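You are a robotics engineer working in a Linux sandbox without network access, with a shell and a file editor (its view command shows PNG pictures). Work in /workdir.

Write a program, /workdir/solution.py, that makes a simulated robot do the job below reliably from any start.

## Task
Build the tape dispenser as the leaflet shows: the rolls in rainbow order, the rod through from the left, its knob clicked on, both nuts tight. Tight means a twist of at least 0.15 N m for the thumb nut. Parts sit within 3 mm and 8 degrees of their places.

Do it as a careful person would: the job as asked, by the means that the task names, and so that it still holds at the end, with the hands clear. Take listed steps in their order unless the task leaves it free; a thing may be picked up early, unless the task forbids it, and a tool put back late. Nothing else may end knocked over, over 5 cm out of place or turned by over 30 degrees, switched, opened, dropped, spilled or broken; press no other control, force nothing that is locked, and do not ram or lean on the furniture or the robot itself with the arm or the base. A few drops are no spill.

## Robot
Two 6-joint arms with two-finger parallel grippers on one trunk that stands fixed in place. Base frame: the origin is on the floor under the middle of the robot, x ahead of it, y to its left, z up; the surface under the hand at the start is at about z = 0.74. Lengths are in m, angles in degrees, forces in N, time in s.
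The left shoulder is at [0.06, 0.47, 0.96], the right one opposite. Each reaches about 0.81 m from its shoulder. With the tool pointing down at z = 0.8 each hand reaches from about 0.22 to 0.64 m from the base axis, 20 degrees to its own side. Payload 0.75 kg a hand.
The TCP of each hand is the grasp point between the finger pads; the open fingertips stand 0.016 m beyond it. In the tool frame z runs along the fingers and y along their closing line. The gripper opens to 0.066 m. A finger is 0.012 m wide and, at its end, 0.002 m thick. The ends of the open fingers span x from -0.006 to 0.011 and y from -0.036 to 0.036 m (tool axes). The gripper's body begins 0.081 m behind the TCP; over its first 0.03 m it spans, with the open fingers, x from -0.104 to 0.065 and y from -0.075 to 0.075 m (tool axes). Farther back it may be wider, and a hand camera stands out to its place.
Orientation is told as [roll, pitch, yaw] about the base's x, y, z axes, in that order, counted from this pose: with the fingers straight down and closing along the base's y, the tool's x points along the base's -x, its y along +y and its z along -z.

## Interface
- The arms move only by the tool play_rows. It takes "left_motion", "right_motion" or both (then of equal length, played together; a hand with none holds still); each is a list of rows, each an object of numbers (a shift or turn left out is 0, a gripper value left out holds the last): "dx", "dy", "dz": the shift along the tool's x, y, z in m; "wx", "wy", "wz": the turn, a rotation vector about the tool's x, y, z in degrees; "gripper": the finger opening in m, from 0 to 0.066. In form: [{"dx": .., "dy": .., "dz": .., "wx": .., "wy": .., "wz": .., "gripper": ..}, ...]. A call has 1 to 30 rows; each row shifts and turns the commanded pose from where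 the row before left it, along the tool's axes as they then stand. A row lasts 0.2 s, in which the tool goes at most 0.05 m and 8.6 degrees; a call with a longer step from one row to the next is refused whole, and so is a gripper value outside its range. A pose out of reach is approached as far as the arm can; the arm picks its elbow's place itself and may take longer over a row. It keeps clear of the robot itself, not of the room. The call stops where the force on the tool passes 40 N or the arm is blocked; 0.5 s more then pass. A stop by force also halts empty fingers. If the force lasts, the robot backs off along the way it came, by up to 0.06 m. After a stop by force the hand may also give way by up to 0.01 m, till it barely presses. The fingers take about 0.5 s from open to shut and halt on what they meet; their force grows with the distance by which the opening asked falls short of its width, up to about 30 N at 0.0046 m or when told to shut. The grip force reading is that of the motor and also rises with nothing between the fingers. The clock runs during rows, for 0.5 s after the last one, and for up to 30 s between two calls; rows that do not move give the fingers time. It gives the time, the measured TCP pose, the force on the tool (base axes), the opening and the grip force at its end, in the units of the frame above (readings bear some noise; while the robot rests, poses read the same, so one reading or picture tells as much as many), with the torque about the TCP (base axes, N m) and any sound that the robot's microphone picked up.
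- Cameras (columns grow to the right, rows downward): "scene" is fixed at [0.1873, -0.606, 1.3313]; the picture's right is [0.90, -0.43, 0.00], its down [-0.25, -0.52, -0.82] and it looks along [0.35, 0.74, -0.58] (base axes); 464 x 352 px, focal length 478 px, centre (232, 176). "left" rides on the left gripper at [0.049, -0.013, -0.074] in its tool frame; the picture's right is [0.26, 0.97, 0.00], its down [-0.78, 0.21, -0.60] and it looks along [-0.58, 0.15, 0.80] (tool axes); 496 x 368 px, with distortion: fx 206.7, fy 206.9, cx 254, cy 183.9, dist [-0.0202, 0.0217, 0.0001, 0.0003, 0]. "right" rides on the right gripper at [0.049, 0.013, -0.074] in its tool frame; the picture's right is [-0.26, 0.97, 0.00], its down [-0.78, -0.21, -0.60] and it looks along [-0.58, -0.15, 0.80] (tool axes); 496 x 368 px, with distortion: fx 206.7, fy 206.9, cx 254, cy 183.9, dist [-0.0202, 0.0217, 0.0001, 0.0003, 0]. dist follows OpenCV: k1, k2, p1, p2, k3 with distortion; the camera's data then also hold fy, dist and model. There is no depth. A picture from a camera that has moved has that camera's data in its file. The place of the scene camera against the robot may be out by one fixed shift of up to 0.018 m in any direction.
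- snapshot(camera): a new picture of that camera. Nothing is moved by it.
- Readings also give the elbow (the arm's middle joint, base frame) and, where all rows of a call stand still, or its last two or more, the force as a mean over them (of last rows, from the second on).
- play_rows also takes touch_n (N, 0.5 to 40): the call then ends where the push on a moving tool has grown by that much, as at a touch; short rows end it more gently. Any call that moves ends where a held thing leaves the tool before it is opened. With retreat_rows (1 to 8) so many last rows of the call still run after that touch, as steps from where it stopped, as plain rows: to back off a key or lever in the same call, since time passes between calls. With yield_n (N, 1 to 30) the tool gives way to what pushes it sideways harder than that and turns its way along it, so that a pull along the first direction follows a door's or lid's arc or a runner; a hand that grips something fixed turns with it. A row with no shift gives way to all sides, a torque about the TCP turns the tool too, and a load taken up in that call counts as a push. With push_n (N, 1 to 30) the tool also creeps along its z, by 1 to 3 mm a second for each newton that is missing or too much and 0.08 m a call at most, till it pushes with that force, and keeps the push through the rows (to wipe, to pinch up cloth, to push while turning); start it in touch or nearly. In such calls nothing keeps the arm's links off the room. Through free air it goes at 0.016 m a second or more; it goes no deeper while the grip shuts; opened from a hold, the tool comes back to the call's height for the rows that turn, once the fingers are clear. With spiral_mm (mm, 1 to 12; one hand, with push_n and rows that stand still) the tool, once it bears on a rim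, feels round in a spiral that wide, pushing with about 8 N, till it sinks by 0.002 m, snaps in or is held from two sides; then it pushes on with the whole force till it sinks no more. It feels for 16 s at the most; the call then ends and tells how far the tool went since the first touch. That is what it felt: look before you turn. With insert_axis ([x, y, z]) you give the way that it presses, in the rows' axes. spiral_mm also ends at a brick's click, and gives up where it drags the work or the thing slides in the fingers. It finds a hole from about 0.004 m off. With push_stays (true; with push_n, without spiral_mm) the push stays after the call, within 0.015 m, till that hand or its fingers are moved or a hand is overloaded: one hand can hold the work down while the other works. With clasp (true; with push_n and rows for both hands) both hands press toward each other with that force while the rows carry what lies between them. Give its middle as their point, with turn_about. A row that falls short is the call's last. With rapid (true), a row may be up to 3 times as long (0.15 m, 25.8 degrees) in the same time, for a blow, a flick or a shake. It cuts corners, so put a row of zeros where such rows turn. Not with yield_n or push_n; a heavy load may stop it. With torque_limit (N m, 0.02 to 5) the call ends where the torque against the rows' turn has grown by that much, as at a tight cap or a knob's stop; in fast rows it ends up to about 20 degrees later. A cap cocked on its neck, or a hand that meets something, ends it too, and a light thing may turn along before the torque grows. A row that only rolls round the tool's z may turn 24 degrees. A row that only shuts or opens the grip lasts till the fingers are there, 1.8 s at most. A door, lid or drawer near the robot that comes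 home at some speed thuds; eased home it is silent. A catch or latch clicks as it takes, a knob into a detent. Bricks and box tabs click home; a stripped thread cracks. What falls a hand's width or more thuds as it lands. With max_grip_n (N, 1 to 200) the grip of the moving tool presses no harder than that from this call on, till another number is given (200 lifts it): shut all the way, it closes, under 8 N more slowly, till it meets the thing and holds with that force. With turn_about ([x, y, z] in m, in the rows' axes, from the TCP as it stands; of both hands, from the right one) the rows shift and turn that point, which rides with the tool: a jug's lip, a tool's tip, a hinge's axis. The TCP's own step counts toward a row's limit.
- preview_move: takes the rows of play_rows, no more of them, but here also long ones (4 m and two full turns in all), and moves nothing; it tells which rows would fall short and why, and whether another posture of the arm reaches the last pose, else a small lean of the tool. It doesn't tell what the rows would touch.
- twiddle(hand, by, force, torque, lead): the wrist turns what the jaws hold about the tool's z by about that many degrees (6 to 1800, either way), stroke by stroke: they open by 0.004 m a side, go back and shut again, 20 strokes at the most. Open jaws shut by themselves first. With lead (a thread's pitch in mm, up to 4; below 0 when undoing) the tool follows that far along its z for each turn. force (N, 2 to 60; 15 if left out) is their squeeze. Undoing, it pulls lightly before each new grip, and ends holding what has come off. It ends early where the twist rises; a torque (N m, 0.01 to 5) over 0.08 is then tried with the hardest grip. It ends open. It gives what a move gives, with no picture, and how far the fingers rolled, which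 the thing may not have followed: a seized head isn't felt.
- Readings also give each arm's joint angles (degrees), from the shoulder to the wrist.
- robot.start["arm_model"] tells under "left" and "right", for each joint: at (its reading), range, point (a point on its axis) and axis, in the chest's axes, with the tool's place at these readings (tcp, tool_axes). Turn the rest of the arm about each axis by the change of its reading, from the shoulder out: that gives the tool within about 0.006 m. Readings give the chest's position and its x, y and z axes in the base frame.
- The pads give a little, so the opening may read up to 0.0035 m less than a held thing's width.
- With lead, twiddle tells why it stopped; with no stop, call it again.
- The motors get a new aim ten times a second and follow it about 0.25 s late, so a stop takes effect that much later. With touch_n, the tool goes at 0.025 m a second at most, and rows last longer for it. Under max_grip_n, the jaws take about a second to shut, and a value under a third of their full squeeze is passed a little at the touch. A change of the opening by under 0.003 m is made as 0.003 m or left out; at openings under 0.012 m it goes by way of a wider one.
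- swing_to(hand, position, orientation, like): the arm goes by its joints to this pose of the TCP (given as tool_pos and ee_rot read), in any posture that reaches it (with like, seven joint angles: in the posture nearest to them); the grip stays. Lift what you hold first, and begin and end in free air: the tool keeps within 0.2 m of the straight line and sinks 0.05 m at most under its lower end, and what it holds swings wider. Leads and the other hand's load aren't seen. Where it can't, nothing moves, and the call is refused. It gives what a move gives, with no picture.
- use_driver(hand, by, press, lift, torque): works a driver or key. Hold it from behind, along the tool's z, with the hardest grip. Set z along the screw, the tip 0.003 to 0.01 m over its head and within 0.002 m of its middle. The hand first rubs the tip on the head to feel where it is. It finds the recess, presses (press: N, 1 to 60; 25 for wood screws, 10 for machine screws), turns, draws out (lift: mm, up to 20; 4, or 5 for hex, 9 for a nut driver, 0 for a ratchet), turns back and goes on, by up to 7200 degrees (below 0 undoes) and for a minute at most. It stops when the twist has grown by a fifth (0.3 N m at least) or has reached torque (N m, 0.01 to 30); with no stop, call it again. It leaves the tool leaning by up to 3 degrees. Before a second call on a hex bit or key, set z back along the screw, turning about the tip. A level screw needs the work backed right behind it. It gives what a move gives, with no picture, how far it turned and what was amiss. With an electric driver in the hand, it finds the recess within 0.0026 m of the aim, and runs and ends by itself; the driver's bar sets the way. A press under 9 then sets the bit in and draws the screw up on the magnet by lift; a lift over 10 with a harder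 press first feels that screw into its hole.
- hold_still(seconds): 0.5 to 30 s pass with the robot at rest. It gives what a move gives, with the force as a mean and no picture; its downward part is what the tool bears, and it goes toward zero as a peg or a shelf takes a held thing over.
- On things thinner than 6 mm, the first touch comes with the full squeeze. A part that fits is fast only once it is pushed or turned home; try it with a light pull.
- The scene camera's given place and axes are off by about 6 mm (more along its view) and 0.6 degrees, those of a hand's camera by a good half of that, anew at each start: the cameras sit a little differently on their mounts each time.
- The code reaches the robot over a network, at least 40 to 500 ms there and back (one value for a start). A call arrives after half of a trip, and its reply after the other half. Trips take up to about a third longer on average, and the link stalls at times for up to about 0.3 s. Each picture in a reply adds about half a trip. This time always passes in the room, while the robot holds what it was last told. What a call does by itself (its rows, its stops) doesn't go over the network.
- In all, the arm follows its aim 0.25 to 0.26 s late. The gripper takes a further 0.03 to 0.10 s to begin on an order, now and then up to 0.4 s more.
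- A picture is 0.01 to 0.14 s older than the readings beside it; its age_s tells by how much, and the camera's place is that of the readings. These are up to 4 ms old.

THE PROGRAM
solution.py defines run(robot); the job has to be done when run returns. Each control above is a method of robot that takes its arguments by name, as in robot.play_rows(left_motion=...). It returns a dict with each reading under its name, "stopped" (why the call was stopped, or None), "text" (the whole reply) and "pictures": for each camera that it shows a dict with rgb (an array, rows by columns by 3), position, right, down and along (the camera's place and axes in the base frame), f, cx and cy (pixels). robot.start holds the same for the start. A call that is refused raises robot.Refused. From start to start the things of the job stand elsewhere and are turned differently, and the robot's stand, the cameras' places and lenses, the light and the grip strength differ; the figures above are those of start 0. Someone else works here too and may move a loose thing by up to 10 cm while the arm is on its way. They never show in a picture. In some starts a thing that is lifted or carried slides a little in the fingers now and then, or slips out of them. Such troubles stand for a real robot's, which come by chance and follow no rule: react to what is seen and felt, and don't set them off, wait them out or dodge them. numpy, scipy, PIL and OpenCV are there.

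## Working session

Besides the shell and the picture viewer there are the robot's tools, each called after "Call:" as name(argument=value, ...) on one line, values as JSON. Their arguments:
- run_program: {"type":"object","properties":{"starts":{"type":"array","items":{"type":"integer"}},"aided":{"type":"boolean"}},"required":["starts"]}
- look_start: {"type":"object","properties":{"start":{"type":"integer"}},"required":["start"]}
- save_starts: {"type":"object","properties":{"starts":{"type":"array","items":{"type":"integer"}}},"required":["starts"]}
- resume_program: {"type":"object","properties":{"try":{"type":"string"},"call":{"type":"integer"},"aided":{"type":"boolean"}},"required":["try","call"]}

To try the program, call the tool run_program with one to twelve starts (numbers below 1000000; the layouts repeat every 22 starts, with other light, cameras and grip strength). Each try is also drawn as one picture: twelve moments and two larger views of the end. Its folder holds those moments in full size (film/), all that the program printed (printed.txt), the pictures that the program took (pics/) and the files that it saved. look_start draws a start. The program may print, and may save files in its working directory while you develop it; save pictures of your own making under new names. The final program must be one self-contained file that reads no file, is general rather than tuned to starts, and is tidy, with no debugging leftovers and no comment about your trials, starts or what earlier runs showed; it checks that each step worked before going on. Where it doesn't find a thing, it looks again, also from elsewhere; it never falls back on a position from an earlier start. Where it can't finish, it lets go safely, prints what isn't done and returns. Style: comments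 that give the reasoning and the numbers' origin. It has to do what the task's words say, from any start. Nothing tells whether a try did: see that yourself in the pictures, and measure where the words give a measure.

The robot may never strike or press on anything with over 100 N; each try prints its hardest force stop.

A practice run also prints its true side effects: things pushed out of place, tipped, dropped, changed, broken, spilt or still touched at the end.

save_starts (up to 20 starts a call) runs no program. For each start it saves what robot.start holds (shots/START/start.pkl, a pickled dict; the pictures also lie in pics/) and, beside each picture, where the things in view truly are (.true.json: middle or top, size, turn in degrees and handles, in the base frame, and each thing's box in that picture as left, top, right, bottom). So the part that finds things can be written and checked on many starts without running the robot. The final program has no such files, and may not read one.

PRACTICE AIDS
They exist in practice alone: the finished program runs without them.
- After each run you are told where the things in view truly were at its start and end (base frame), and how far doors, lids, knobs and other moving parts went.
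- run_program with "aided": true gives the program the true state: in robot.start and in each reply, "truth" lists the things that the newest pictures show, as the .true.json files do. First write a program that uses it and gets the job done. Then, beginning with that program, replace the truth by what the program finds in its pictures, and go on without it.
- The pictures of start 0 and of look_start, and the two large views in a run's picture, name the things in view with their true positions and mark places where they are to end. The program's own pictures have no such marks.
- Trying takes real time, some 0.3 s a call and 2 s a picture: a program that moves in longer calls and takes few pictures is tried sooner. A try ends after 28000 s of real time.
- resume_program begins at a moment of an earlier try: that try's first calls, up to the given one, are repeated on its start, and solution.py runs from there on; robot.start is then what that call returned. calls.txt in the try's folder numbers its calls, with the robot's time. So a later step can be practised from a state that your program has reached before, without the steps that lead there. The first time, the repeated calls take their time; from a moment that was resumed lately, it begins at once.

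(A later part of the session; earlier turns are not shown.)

View /workdir/tmp/a.png

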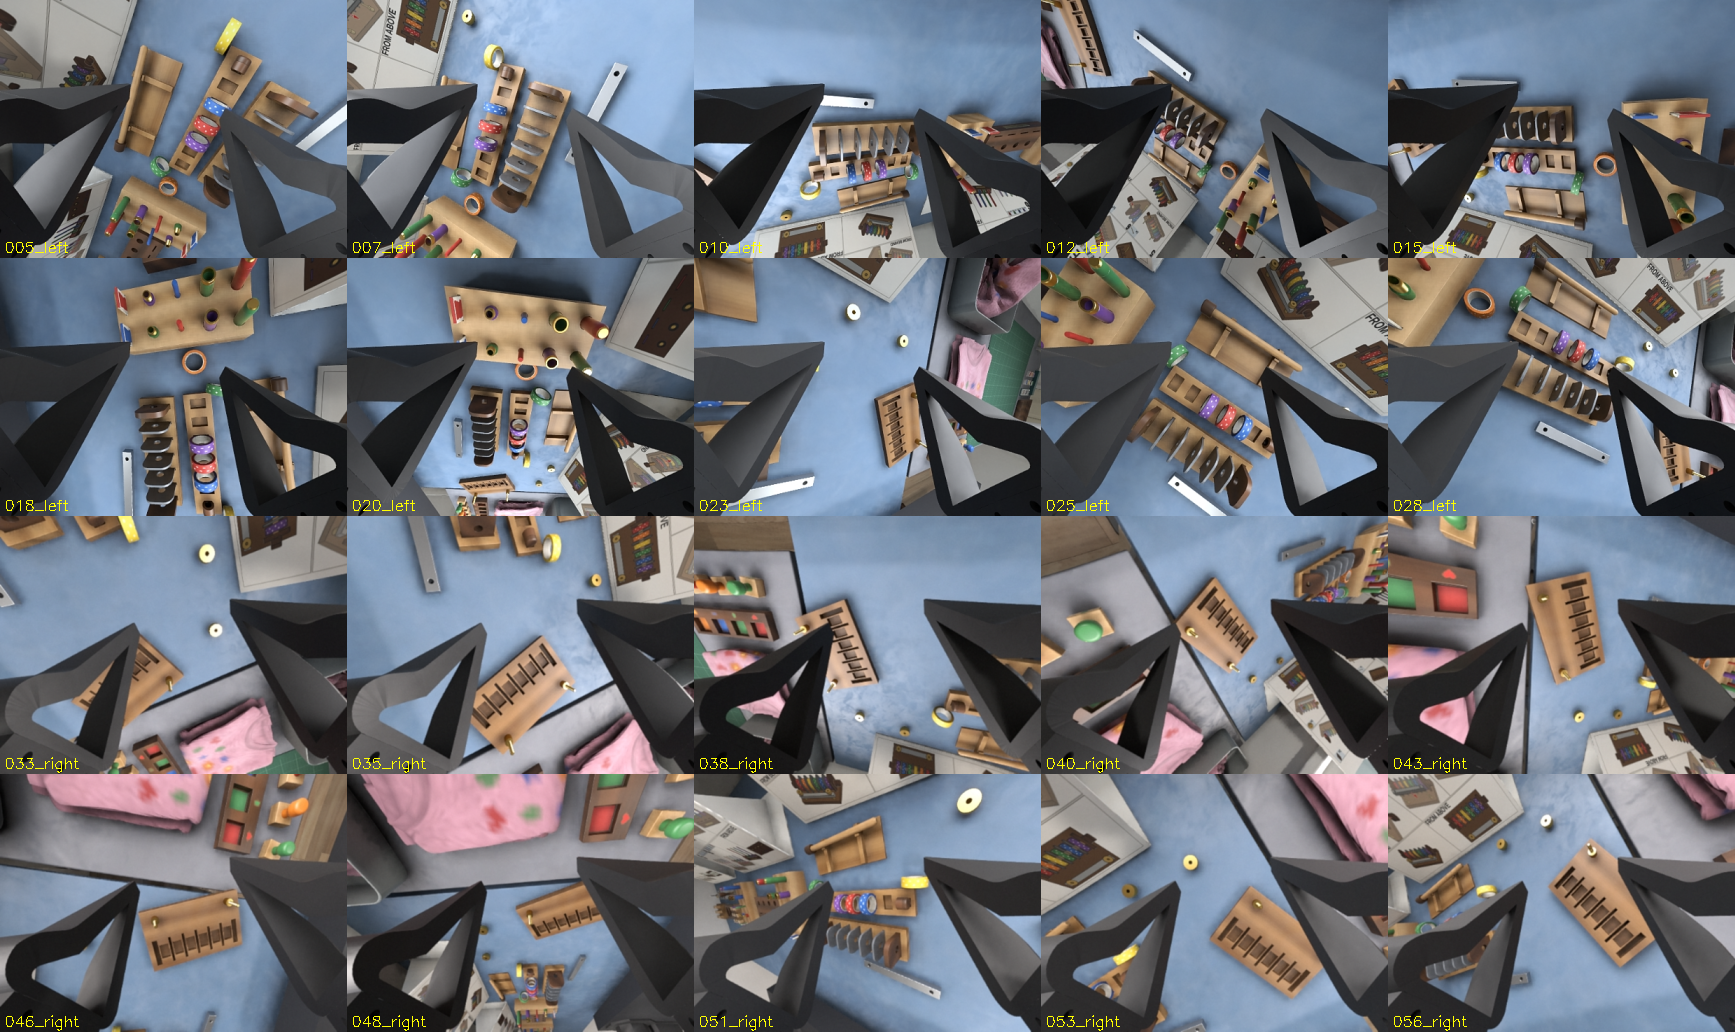

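Call:
run_program(starts=[0,2,3,4,6,7,8,9,10,11], aided=true)

```text
start 0: the program ran to its end; ended at 92 s after 44 calls; force stops 0; side effects: none; picture: runs/013_start0/film.png
truly, at the start (base frame, m): dispenser base middle [0.424, -0.151, 0.767], turned 57.0 degrees; end plate middle [0.423, 0.222, 0.776], turned -99.0 degrees; end plate middle [0.394, 0.038, 0.776], turned -99.0 degrees; divider middle [0.418, 0.191, 0.772], turned -99.0 degrees; divider middle [0.413, 0.16, 0.772], turned -99.0 degrees; divider middle [0.408, 0.13, 0.772], turned -99.0 degrees; divider middle [0.403, 0.099, 0.772], turned -99.0 degrees; divider middle [0.398, 0.068, 0.772], turned -99.0 degrees; spotted tape roll middle [0.507, 0.134, 0.769], turned -86.0 degrees; spotted tape roll middle [0.5, 0.236, 0.769], turned -86.0 degrees; spotted tape roll middle [0.511, 0.066, 0.769], turned -86.0 degrees; spotted tape roll middle [0.502, 0.202, 0.769], turned -86.0 degrees; spotted tape roll middle [0.509, 0.1, 0.769], turned -86.0 degrees; spotted tape roll middle [0.504, 0.168, 0.769], turned -86.0 degrees; dispenser rod middle [0.62, 0.141, 0.762], turned -179.0 degrees; tear bar middle [0.532, 0.299, 0.746], turned -169.0 degrees
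truly, at the end (base frame, m): dispenser base middle [0.424, -0.151, 0.767], turned 57.0 degrees; end plate middle [0.423, 0.222, 0.776], turned -99.0 degrees; end plate middle [0.394, 0.038, 0.776], turned -99.0 degrees; divider middle [0.418, 0.191, 0.772], turned -99.0 degrees; divider middle [0.413, 0.16, 0.772], turned -99.0 degrees; divider middle [0.408, 0.13, 0.772], turned -99.0 degrees; divider middle [0.403, 0.099, 0.772], turned -99.0 degrees; divider middle [0.398, 0.068, 0.772], turned -99.0 degrees; spotted tape roll middle [0.507, 0.134, 0.769], turned -86.0 degrees; spotted tape roll middle [0.5, 0.236, 0.769], turned -86.0 degrees; spotted tape roll middle [0.511, 0.066, 0.769], turned -86.0 degrees; spotted tape roll middle [0.502, 0.202, 0.769], turned -86.0 degrees; spotted tape roll middle [0.509, 0.1, 0.769], turned -86.0 degrees; spotted tape roll middle [0.504, 0.168, 0.769], turned -86.0 degrees; dispenser rod middle [0.62, 0.141, 0.762], turned -179.0 degrees; tear bar middle [0.532, 0.299, 0.746], turned -169.0 degrees

start 2: the program ran to its end; ended at 92 s after 44 calls; force stops 0; side effects: none; picture: runs/013_start2/film.png
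truly, at the start (base frame, m): dispenser base middle [0.399, -0.216, 0.767], turned -41.0 degrees; end plate middle [0.398, 0.154, 0.776], turned -92.0 degrees; end plate middle [0.392, -0.032, 0.776], turned -92.0 degrees; divider middle [0.397, 0.123, 0.772], turned -92.0 degrees; divider middle [0.396, 0.092, 0.772], turned -92.0 degrees; divider middle [0.395, 0.061, 0.772], turned -92.0 degrees; divider middle [0.394, 0.03, 0.772], turned -92.0 degrees; divider middle [0.393, -0.001, 0.772], turned -92.0 degrees; spotted tape roll middle [0.524, 0.059, 0.769], turned -90.0 degrees; spotted tape roll middle [0.557, 0.221, 0.76], turned 136.0 degrees; spotted tape roll middle [0.524, -0.009, 0.769], turned -90.0 degrees; spotted tape roll middle [0.524, 0.127, 0.769], turned -90.0 degrees; spotted tape roll middle [0.524, 0.025, 0.769], turned -90.0 degrees; spotted tape roll middle [0.524, 0.093, 0.769], turned -90.0 degrees; dispenser rod middle [0.641, 0.051, 0.762], turned -173.0 degrees; tear bar middle [0.595, 0.046, 0.762], turned -83.0 degrees
truly, at the end (base frame, m): dispenser base middle [0.399, -0.216, 0.767], turned -41.0 degrees; end plate middle [0.398, 0.154, 0.776], turned -92.0 degrees; end plate middle [0.392, -0.032, 0.776], turned -92.0 degrees; divider middle [0.397, 0.123, 0.772], turned -92.0 degrees; divider middle [0.396, 0.092, 0.772], turned -92.0 degrees; divider middle [0.395, 0.061, 0.772], turned -92.0 degrees; divider middle [0.394, 0.03, 0.772], turned -92.0 degrees; divider middle [0.393, -0.001, 0.772], turned -92.0 degrees; spotted tape roll middle [0.524, 0.059, 0.769], turned -90.0 degrees; spotted tape roll middle [0.557, 0.221, 0.76], turned 136.0 degrees; spotted tape roll middle [0.524, -0.009, 0.769], turned -90.0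 degrees; spotted tape roll middle [0.524, 0.127, 0.769], turned -90.0 degrees; spotted tape roll middle [0.524, 0.025, 0.769], turned -90.0 degrees; spotted tape roll middle [0.524, 0.093, 0.769], turned -90.0 degrees; dispenser rod middle [0.641, 0.051, 0.762], turned -173.0 degrees; tear bar middle [0.595, 0.046, 0.762], turned -83.0 degrees

start 3: the program ran to its end; ended at 94 s after 44 calls; force stops 0; side effects: none; picture: runs/013_start3/film.png
truly, at the start (base frame, m): dispenser base middle [0.428, -0.132, 0.767], turned -61.0 degrees; end plate middle [0.339, 0.261, 0.776], turned -79.0 degrees; end plate middle [0.374, 0.078, 0.776], turned -79.0 degrees; divider middle [0.345, 0.23, 0.772], turned -79.0 degrees; divider middle [0.351, 0.2, 0.772], turned -79.0 degrees; divider middle [0.357, 0.169, 0.772], turned -79.0 degrees; divider middle [0.362, 0.139, 0.772], turned -79.0 degrees; divider middle [0.368, 0.108, 0.772], turned -79.0 degrees; spotted tape roll middle [0.472, 0.135, 0.769], turned -92.0 degrees; spotted tape roll middle [0.553, 0.256, 0.747], turned -20.0 degrees; spotted tape roll middle [0.47, 0.067, 0.769], turned -92.0 degrees; spotted tape roll middle [0.481, 0.3, 0.747], turned -19.0 degrees; spotted tape roll middle [0.471, 0.101, 0.769], turned -92.0 degrees; spotted tape roll middle [0.473, 0.169, 0.769], turned -92.0 degrees; dispenser rod middle [0.631, 0.09, 0.762], turned 176.0 degrees; tear bar middle [0.584, 0.094, 0.762], turned -94.0 degrees
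truly, at the end (base frame, m): dispenser base middle [0.428, -0.132, 0.767], turned -61.0 degrees; end plate middle [0.339, 0.261, 0.776], turned -79.0 degrees; end plate middle [0.374, 0.078, 0.776], turned -79.0 degrees; divider middle [0.345, 0.23, 0.772], turned -79.0 degrees; divider middle [0.351, 0.2, 0.772], turned -79.0 degrees; divider middle [0.357, 0.169, 0.772], turned -79.0 degrees; divider middle [0.362, 0.139, 0.772], turned -79.0 degrees; divider middle [0.368, 0.108, 0.772], turned -79.0 degrees; spotted tape roll middle [0.472, 0.135, 0.769], turned -92.0 degrees; spotted tape roll middle [0.553, 0.256, 0.747], turned -20.0 degrees; spotted tape roll middle [0.47, 0.067, 0.769], turned -92.0 degrees; spotted tape roll middle [0.481, 0.3, 0.747], turned -19.0 degrees; spotted tape roll middle [0.471, 0.101, 0.769], turned -92.0 degrees; spotted tape roll middle [0.473, 0.169, 0.769], turned -92.0 degrees; dispenser rod middle [0.631, 0.09, 0.762], turned 176.0 degrees; tear bar middle [0.584, 0.094, 0.762], turned -94.0 degrees

start 4: the program ran to its end; ended at 88 s after 44 calls; force stops 0; side effects: none; picture: runs/013_start4/film.png
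truly, at the start (base frame, m): dispenser base middle [0.347, -0.204, 0.767], turned -158.0 degrees; end plate middle [0.403, 0.137, 0.776], turned -109.0 degrees; end plate middle [0.344, -0.039, 0.776], turned -109.0 degrees; divider middle [0.393, 0.108, 0.772], turned -109.0 degrees; divider middle [0.383, 0.078, 0.772], turned -109.0 degrees; divider middle [0.374, 0.049, 0.772], turned -109.0 degrees; divider middle [0.364, 0.02, 0.772], turned -109.0 degrees; divider middle [0.354, -0.01, 0.772], turned -109.0 degrees; spotted tape roll middle [0.503, 0.059, 0.769], turned -92.0 degrees; spotted tape roll middle [0.507, 0.16, 0.769], turned -92.0 degrees; spotted tape roll middle [0.5, -0.009, 0.769], turned -92.0 degrees; spotted tape roll middle [0.506, 0.126, 0.769], turned -92.0 degrees; spotted tape roll middle [0.502, 0.025, 0.769], turned -92.0 degrees; spotted tape roll middle [0.504, 0.092, 0.769], turned -92.0 degrees; dispenser rod middle [0.643, 0.042, 0.762], turned -170.0 degrees; tear bar middle [0.597, 0.035, 0.762], turned -80.0 degrees
truly, at the end (base frame, m): dispenser base middle [0.347, -0.204, 0.767], turned -158.0 degrees; end plate middle [0.403, 0.137, 0.776], turned -109.0 degrees; end plate middle [0.344, -0.039, 0.776], turned -109.0 degrees; divider middle [0.393, 0.108, 0.772], turned -109.0 degrees; divider middle [0.383, 0.078, 0.772], turned -109.0 degrees; divider middle [0.374, 0.049, 0.772], turned -109.0 degrees; divider middle [0.364, 0.02, 0.772], turned -109.0 degrees; divider middle [0.354, -0.01, 0.772], turned -109.0 degrees; spotted tape roll middle [0.503, 0.059, 0.769], turned -92.0 degrees; spotted tape roll middle [0.507, 0.16, 0.769], turned -92.0 degrees; spotted tape roll middle [0.5, -0.009, 0.769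], turned -92.0 degrees; spotted tape roll middle [0.506, 0.126, 0.769], turned -92.0 degrees; spotted tape roll middle [0.502, 0.025, 0.769], turned -92.0 degrees; spotted tape roll middle [0.504, 0.092, 0.769], turned -92.0 degrees; dispenser rod middle [0.643, 0.042, 0.762], turned -170.0 degrees; tear bar middle [0.597, 0.035, 0.762], turned -80.0 degrees

start 6: the program ran to its end; ended at 88 s after 44 calls; force stops 0; side effects: none; picture: runs/013_start6/film.png
truly, at the start (base frame, m): dispenser base middle [0.382, -0.092, 0.767], turned 25.0 degrees; end plate middle [0.393, 0.255, 0.776], turned -112.0 degrees; end plate middle [0.324, 0.083, 0.776], turned -112.0 degrees; divider middle [0.382, 0.227, 0.772], turned -112.0 degrees; divider middle [0.37, 0.198, 0.772], turned -112.0 degrees; divider middle [0.358, 0.169, 0.772], turned -112.0 degrees; divider middle [0.347, 0.14, 0.772], turned -112.0 degrees; divider middle [0.335, 0.112, 0.772], turned -112.0 degrees; spotted tape roll middle [0.483, 0.182, 0.769], turned -85.0 degrees; spotted tape roll middle [0.474, 0.284, 0.769], turned -85.0 degrees; spotted tape roll middle [0.625, -0.01, 0.761], turned 156.0 degrees; spotted tape roll middle [0.477, 0.25, 0.769], turned -85.0 degrees; spotted tape roll middle [0.486, 0.148, 0.769], turned -85.0 degrees; spotted tape roll middle [0.48, 0.216, 0.769], turned -85.0 degrees; dispenser rod middle [0.638, 0.122, 0.762], turned 178.0 degrees; tear bar middle [0.591, 0.125, 0.762], turned -92.0 degrees
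truly, at the end (base frame, m): dispenser base middle [0.382, -0.092, 0.767], turned 25.0 degrees; end plate middle [0.393, 0.255, 0.776], turned -112.0 degrees; end plate middle [0.324, 0.083, 0.776], turned -112.0 degrees; divider middle [0.382, 0.227, 0.772], turned -112.0 degrees; divider middle [0.37, 0.198, 0.772], turned -112.0 degrees; divider middle [0.358, 0.169, 0.772], turned -112.0 degrees; divider middle [0.347, 0.14, 0.772], turned -112.0 degrees; divider middle [0.335, 0.112, 0.772], turned -112.0 degrees; spotted tape roll middle [0.483, 0.182, 0.769], turned -85.0 degrees; spotted tape roll middle [0.474, 0.284, 0.769], turned -85.0 degrees; spotted tape roll middle [0.625, -0.01, 0.761], turned 156.0 degrees; spotted tape roll middle [0.477, 0.25, 0.769], turned -85.0 degrees; spotted tape roll middle [0.486, 0.148, 0.769], turned -85.0 degrees; spotted tape roll middle [0.48, 0.216, 0.769], turned -85.0 degrees; dispenser rod middle [0.638, 0.122, 0.762], turned 178.0 degrees; tear bar middle [0.591, 0.125, 0.762], turned -92.0 degrees

start 7: the program ran to its end; ended at 87 s after 44 calls; force stops 0; side effects: none; picture: runs/013_start7/film.png
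truly, at the start (base frame, m): dispenser base middle [0.394, -0.132, 0.767], turned 130.0 degrees; end plate middle [0.298, 0.243, 0.776], turned -71.0 degrees; end plate middle [0.358, 0.067, 0.776], turned -71.0 degrees; divider middle [0.308, 0.214, 0.772], turned -71.0 degrees; divider middle [0.318, 0.185, 0.772], turned -71.0 degrees; divider middle [0.328, 0.155, 0.772], turned -71.0 degrees; divider middle [0.338, 0.126, 0.772], turned -71.0 degrees; divider middle [0.348, 0.097, 0.772], turned -71.0 degrees; spotted tape roll middle [0.485, 0.131, 0.769], turned -81.0 degrees; spotted tape roll middle [0.463, 0.292, 0.747], turned -63.0 degrees; spotted tape roll middle [0.496, 0.064, 0.769], turned -81.0 degrees; spotted tape roll middle [0.559, 0.302, 0.747], turned 0.0 degrees; spotted tape roll middle [0.491, 0.097, 0.769], turned -81.0 degrees; spotted tape roll middle [0.48, 0.164, 0.769], turned -81.0 degrees; dispenser rod middle [0.64, 0.115, 0.762], turned 177.0 degrees; tear bar middle [0.589, 0.149, 0.762], turned -83.0 degrees
truly, at the end (base frame, m): dispenser base middle [0.394, -0.132, 0.767], turned 130.0 degrees; end plate middle [0.358, 0.067, 0.776], turned -71.0 degrees; divider middle [0.308, 0.214, 0.772], turned -71.0 degrees; divider middle [0.318, 0.185, 0.772], turned -71.0 degrees; divider middle [0.328, 0.155, 0.772], turned -71.0 degrees; divider middle [0.338, 0.126, 0.772], turned -71.0 degrees; divider middle [0.348, 0.097, 0.772], turned -71.0 degrees; spotted tape roll middle [0.485, 0.131, 0.769], turned -81.0 degrees; spotted tape roll middle [0.463, 0.292, 0.747], turned -63.0 degrees; spotted tape roll middle [0.496, 0.064, 0.769], turned -81.0 degrees; spotted tape roll middle [0.559, 0.302, 0.747], turned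 0.0 degrees; spotted tape roll middle [0.491, 0.097, 0.769], turned -81.0 degrees; spotted tape roll middle [0.48, 0.164, 0.769], turned -81.0 degrees; dispenser rod middle [0.64, 0.115, 0.762], turned 177.0 degrees; tear bar middle [0.589, 0.149, 0.762], turned -83.0 degrees; rod knob middle [0.502, 0.03, 0.761], turned -81.0 degrees

start 8: the program ran to its end; ended at 91 s after 44 calls; force stops 0; side effects: none; picture: runs/013_start8/film.png
truly, at the start (base frame, m): dispenser base middle [0.452, -0.238, 0.767], turned -104.0 degrees; end plate middle [0.311, 0.064, 0.776], turned -99.0 degrees; end plate middle [0.283, -0.12, 0.776], turned -99.0 degrees; divider middle [0.306, 0.034, 0.772], turned -99.0 degrees; divider middle [0.302, 0.003, 0.772], turned -99.0 degrees; divider middle [0.297, -0.028, 0.772], turned -99.0 degrees; divider middle [0.292, -0.058, 0.772], turned -99.0 degrees; divider middle [0.287, -0.089, 0.772], turned -99.0 degrees; spotted tape roll middle [0.437, 0.01, 0.769], turned -84.0 degrees; spotted tape roll middle [0.395, 0.185, 0.747], turned -118.0 degrees; spotted tape roll middle [0.444, -0.057, 0.769], turned -84.0 degrees; spotted tape roll middle [0.602, 0.144, 0.747], turned 122.0 degrees; spotted tape roll middle [0.44, -0.023, 0.769], turned -84.0 degrees; spotted tape roll middle [0.468, 0.066, 0.761], turned 11.0 degrees; dispenser rod middle [0.612, -0.013, 0.762], turned 180.0 degrees; tear bar middle [0.588, -0.287, 0.757], turned -86.0 degrees
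truly, at the end (base frame, m): dispenser base middle [0.452, -0.238, 0.767], turned -104.0 degrees; end plate middle [0.311, 0.064, 0.776], turned -99.0 degrees; end plate middle [0.283, -0.12, 0.776], turned -99.0 degrees; divider middle [0.306, 0.034, 0.772], turned -99.0 degrees; divider middle [0.302, 0.003, 0.772], turned -99.0 degrees; divider middle [0.297, -0.028, 0.772], turned -99.0 degrees; divider middle [0.292, -0.058, 0.772], turned -99.0 degrees; divider middle [0.287, -0.089, 0.772], turned -99.0 degrees; spotted tape roll middle [0.437, 0.01, 0.769], turned -84.0 degrees; spotted tape roll middle [0.395, 0.185, 0.747], turned -118.0 degrees; spotted tape roll middle [0.444, -0.057, 0.769], turned -84.0 degrees; spotted tape roll middle [0.602, 0.144, 0.747], turned 122.0 degrees; spotted tape roll middle [0.44, -0.023, 0.769], turned -84.0 degrees; spotted tape roll middle [0.468, 0.066, 0.761], turned 11.0 degrees; dispenser rod middle [0.612, -0.013, 0.762], turned 180.0 degrees; tear bar middle [0.588, -0.287, 0.757], turned -86.0 degrees

start 9: the program ran to its end; ended at 100 s after 44 calls; force stops 0; side effects: none; picture: runs/013_start9/film.png
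truly, at the start (base frame, m): dispenser base middle [0.46, -0.131, 0.767], turned -107.0 degrees; end plate middle [0.397, 0.215, 0.776], turned -129.0 degrees; end plate middle [0.279, 0.071, 0.776], turned -129.0 degrees; divider middle [0.377, 0.191, 0.772], turned -129.0 degrees; divider middle [0.357, 0.167, 0.772], turned -129.0 degrees; divider middle [0.338, 0.143, 0.772], turned -129.0 degrees; divider middle [0.318, 0.119, 0.772], turned -129.0 degrees; divider middle [0.298, 0.095, 0.772], turned -129.0 degrees; spotted tape roll middle [0.51, 0.14, 0.769], turned -90.0 degrees; spotted tape roll middle [0.413, 0.306, 0.747], turned -70.0 degrees; spotted tape roll middle [0.51, 0.072, 0.769], turned -90.0 degrees; spotted tape roll middle [0.51, 0.208, 0.769], turned -90.0 degrees; spotted tape roll middle [0.51, 0.106, 0.769], turned -90.0 degrees; spotted tape roll middle [0.51, 0.174, 0.769], turned -90.0 degrees; dispenser rod middle [0.628, 0.14, 0.762], turned 175.0 degrees; tear bar middle [0.582, 0.145, 0.762], turned -95.0 degrees
truly, at the end (base frame, m): dispenser base middle [0.46, -0.131, 0.767], turned -107.0 degrees; end plate middle [0.397, 0.215, 0.776], turned -129.0 degrees; end plate middle [0.279, 0.071, 0.776], turned -129.0 degrees; divider middle [0.377, 0.191, 0.772], turned -129.0 degrees; divider middle [0.357, 0.167, 0.772], turned -129.0 degrees; divider middle [0.338, 0.143, 0.772], turned -129.0 degrees; divider middle [0.318, 0.119, 0.772], turned -129.0 degrees; divider middle [0.298, 0.095, 0.772], turned -129.0 degrees; spotted tape roll middle [0.51, 0.14, 0.769], turned -90.0 degrees; spotted tape roll middle [0.413, 0.306, 0.747], turned -70.0 degrees; spotted tape roll middle [0.51, 0.072, 0.769], turned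 -90.0 degrees; spotted tape roll middle [0.51, 0.208, 0.769], turned -90.0 degrees; spotted tape roll middle [0.51, 0.106, 0.769], turned -90.0 degrees; spotted tape roll middle [0.51, 0.174, 0.769], turned -90.0 degrees; dispenser rod middle [0.628, 0.14, 0.762], turned 175.0 degrees; tear bar middle [0.582, 0.145, 0.762], turned -95.0 degrees

start 10: the program ran to its end; ended at 92 s after 44 calls; force stops 0; side effects: none; picture: runs/013_start10/film.png
truly, at the start (base frame, m): dispenser base middle [0.492, -0.085, 0.767], turned 2.0 degrees; end plate middle [0.322, 0.209, 0.776], turned -55.0 degrees; end plate middle [0.428, 0.056, 0.776], turned -55.0 degrees; divider middle [0.339, 0.183, 0.772], turned -55.0 degrees; divider middle [0.357, 0.158, 0.772], turned -55.0 degrees; divider middle [0.375, 0.133, 0.772], turned -55.0 degrees; divider middle [0.393, 0.107, 0.772], turned -55.0 degrees; divider middle [0.411, 0.082, 0.772], turned -55.0 degrees; spotted tape roll middle [0.533, 0.158, 0.769], turned -87.0 degrees; spotted tape roll middle [0.427, 0.298, 0.747], turned -126.0 degrees; spotted tape roll middle [0.537, 0.09, 0.769], turned -87.0 degrees; spotted tape roll middle [0.551, 0.328, 0.761], turned -100.0 degrees; spotted tape roll middle [0.535, 0.124, 0.769], turned -87.0 degrees; spotted tape roll middle [0.531, 0.192, 0.769], turned -87.0 degrees; dispenser rod middle [0.698, 0.21, 0.762], turned 170.0 degrees; tear bar middle [0.652, 0.219, 0.762], turned -100.0 degrees
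truly, at the end (base frame, m): dispenser base middle [0.492, -0.085, 0.767], turned 2.0 degrees; end plate middle [0.322, 0.209, 0.776], turned -55.0 degrees; end plate middle [0.428, 0.056, 0.776], turned -55.0 degrees; divider middle [0.339, 0.183, 0.772], turned -55.0 degrees; divider middle [0.357, 0.158, 0.772], turned -55.0 degrees; divider middle [0.375, 0.133, 0.772], turned -55.0 degrees; divider middle [0.393, 0.107, 0.772], turned -55.0 degrees; divider middle [0.411, 0.082, 0.772], turned -55.0 degrees; spotted tape roll middle [0.533, 0.158, 0.769], turned -87.0 degrees; spotted tape roll middle [0.427, 0.298, 0.747], turned -126.0 degrees; spotted tape roll middle [0.537, 0.09, 0.769], turned -87.0 degrees; spotted tape roll middle [0.551, 0.328, 0.761], turned -100.0 degrees; spotted tape roll middle [0.535, 0.124, 0.769], turned -87.0 degrees; spotted tape roll middle [0.531, 0.192, 0.769], turned -87.0 degrees; dispenser rod middle [0.698, 0.21, 0.762], turned 170.0 degrees; tear bar middle [0.652, 0.219, 0.762], turned -100.0 degrees

start 11: the program ran to its end; ended at 103 s after 44 calls; force stops 0; side effects: none; picture: runs/013_start11/film.png
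truly, at the start (base frame, m): dispenser base middle [0.422, -0.265, 0.767], turned -70.0 degrees; end plate middle [0.428, 0.121, 0.776], turned -94.0 degrees; end plate middle [0.416, -0.064, 0.776], turned -94.0 degrees; divider middle [0.426, 0.09, 0.772], turned -94.0 degrees; divider middle [0.424, 0.059, 0.772], turned -94.0 degrees; divider middle [0.422, 0.028, 0.772], turned -94.0 degrees; divider middle [0.42, -0.002, 0.772], turned -94.0 degrees; divider middle [0.418, -0.033, 0.772], turned -94.0 degrees; spotted tape roll middle [0.519, -0.015, 0.769], turned -93.0 degrees; spotted tape roll middle [0.636, 0.136, 0.747], turned -170.0 degrees; spotted tape roll middle [0.515, -0.083, 0.769], turned -93.0 degrees; spotted tape roll middle [0.523, 0.053, 0.769], turned -93.0 degrees; spotted tape roll middle [0.517, -0.049, 0.769], turned -93.0 degrees; spotted tape roll middle [0.521, 0.019, 0.769], turned -93.0 degrees; dispenser rod middle [0.638, -0.103, 0.762], turned -177.0 degrees; tear bar middle [0.592, -0.105, 0.762], turned -87.0 degrees
truly, at the end (base frame, m): dispenser base middle [0.422, -0.265, 0.767], turned -70.0 degrees; end plate middle [0.428, 0.121, 0.776], turned -94.0 degrees; end plate middle [0.416, -0.064, 0.776], turned -94.0 degrees; divider middle [0.426, 0.09, 0.772], turned -94.0 degrees; divider middle [0.424, 0.059, 0.772], turned -94.0 degrees; divider middle [0.422, 0.028, 0.772], turned -94.0 degrees; divider middle [0.42, -0.002, 0.772], turned -94.0 degrees; divider middle [0.418, -0.033, 0.772], turned -94.0 degrees; spotted tape roll middle [0.519, -0.015, 0.769], turned -93.0 degrees; spotted tape roll middle [0.636, 0.136, 0.747], turned -170.0 degrees; spotted tape roll middle [0.515, -0.083, 0.769],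 turned -93.0 degrees; spotted tape roll middle [0.523, 0.053, 0.769], turned -93.0 degrees; spotted tape roll middle [0.517, -0.049, 0.769], turned -93.0 degrees; spotted tape roll middle [0.521, 0.019, 0.769], turned -93.0 degrees; dispenser rod middle [0.638, -0.103, 0.762], turned -177.0 degrees; tear bar middle [0.592, -0.105, 0.762], turned -87.0 degrees
```

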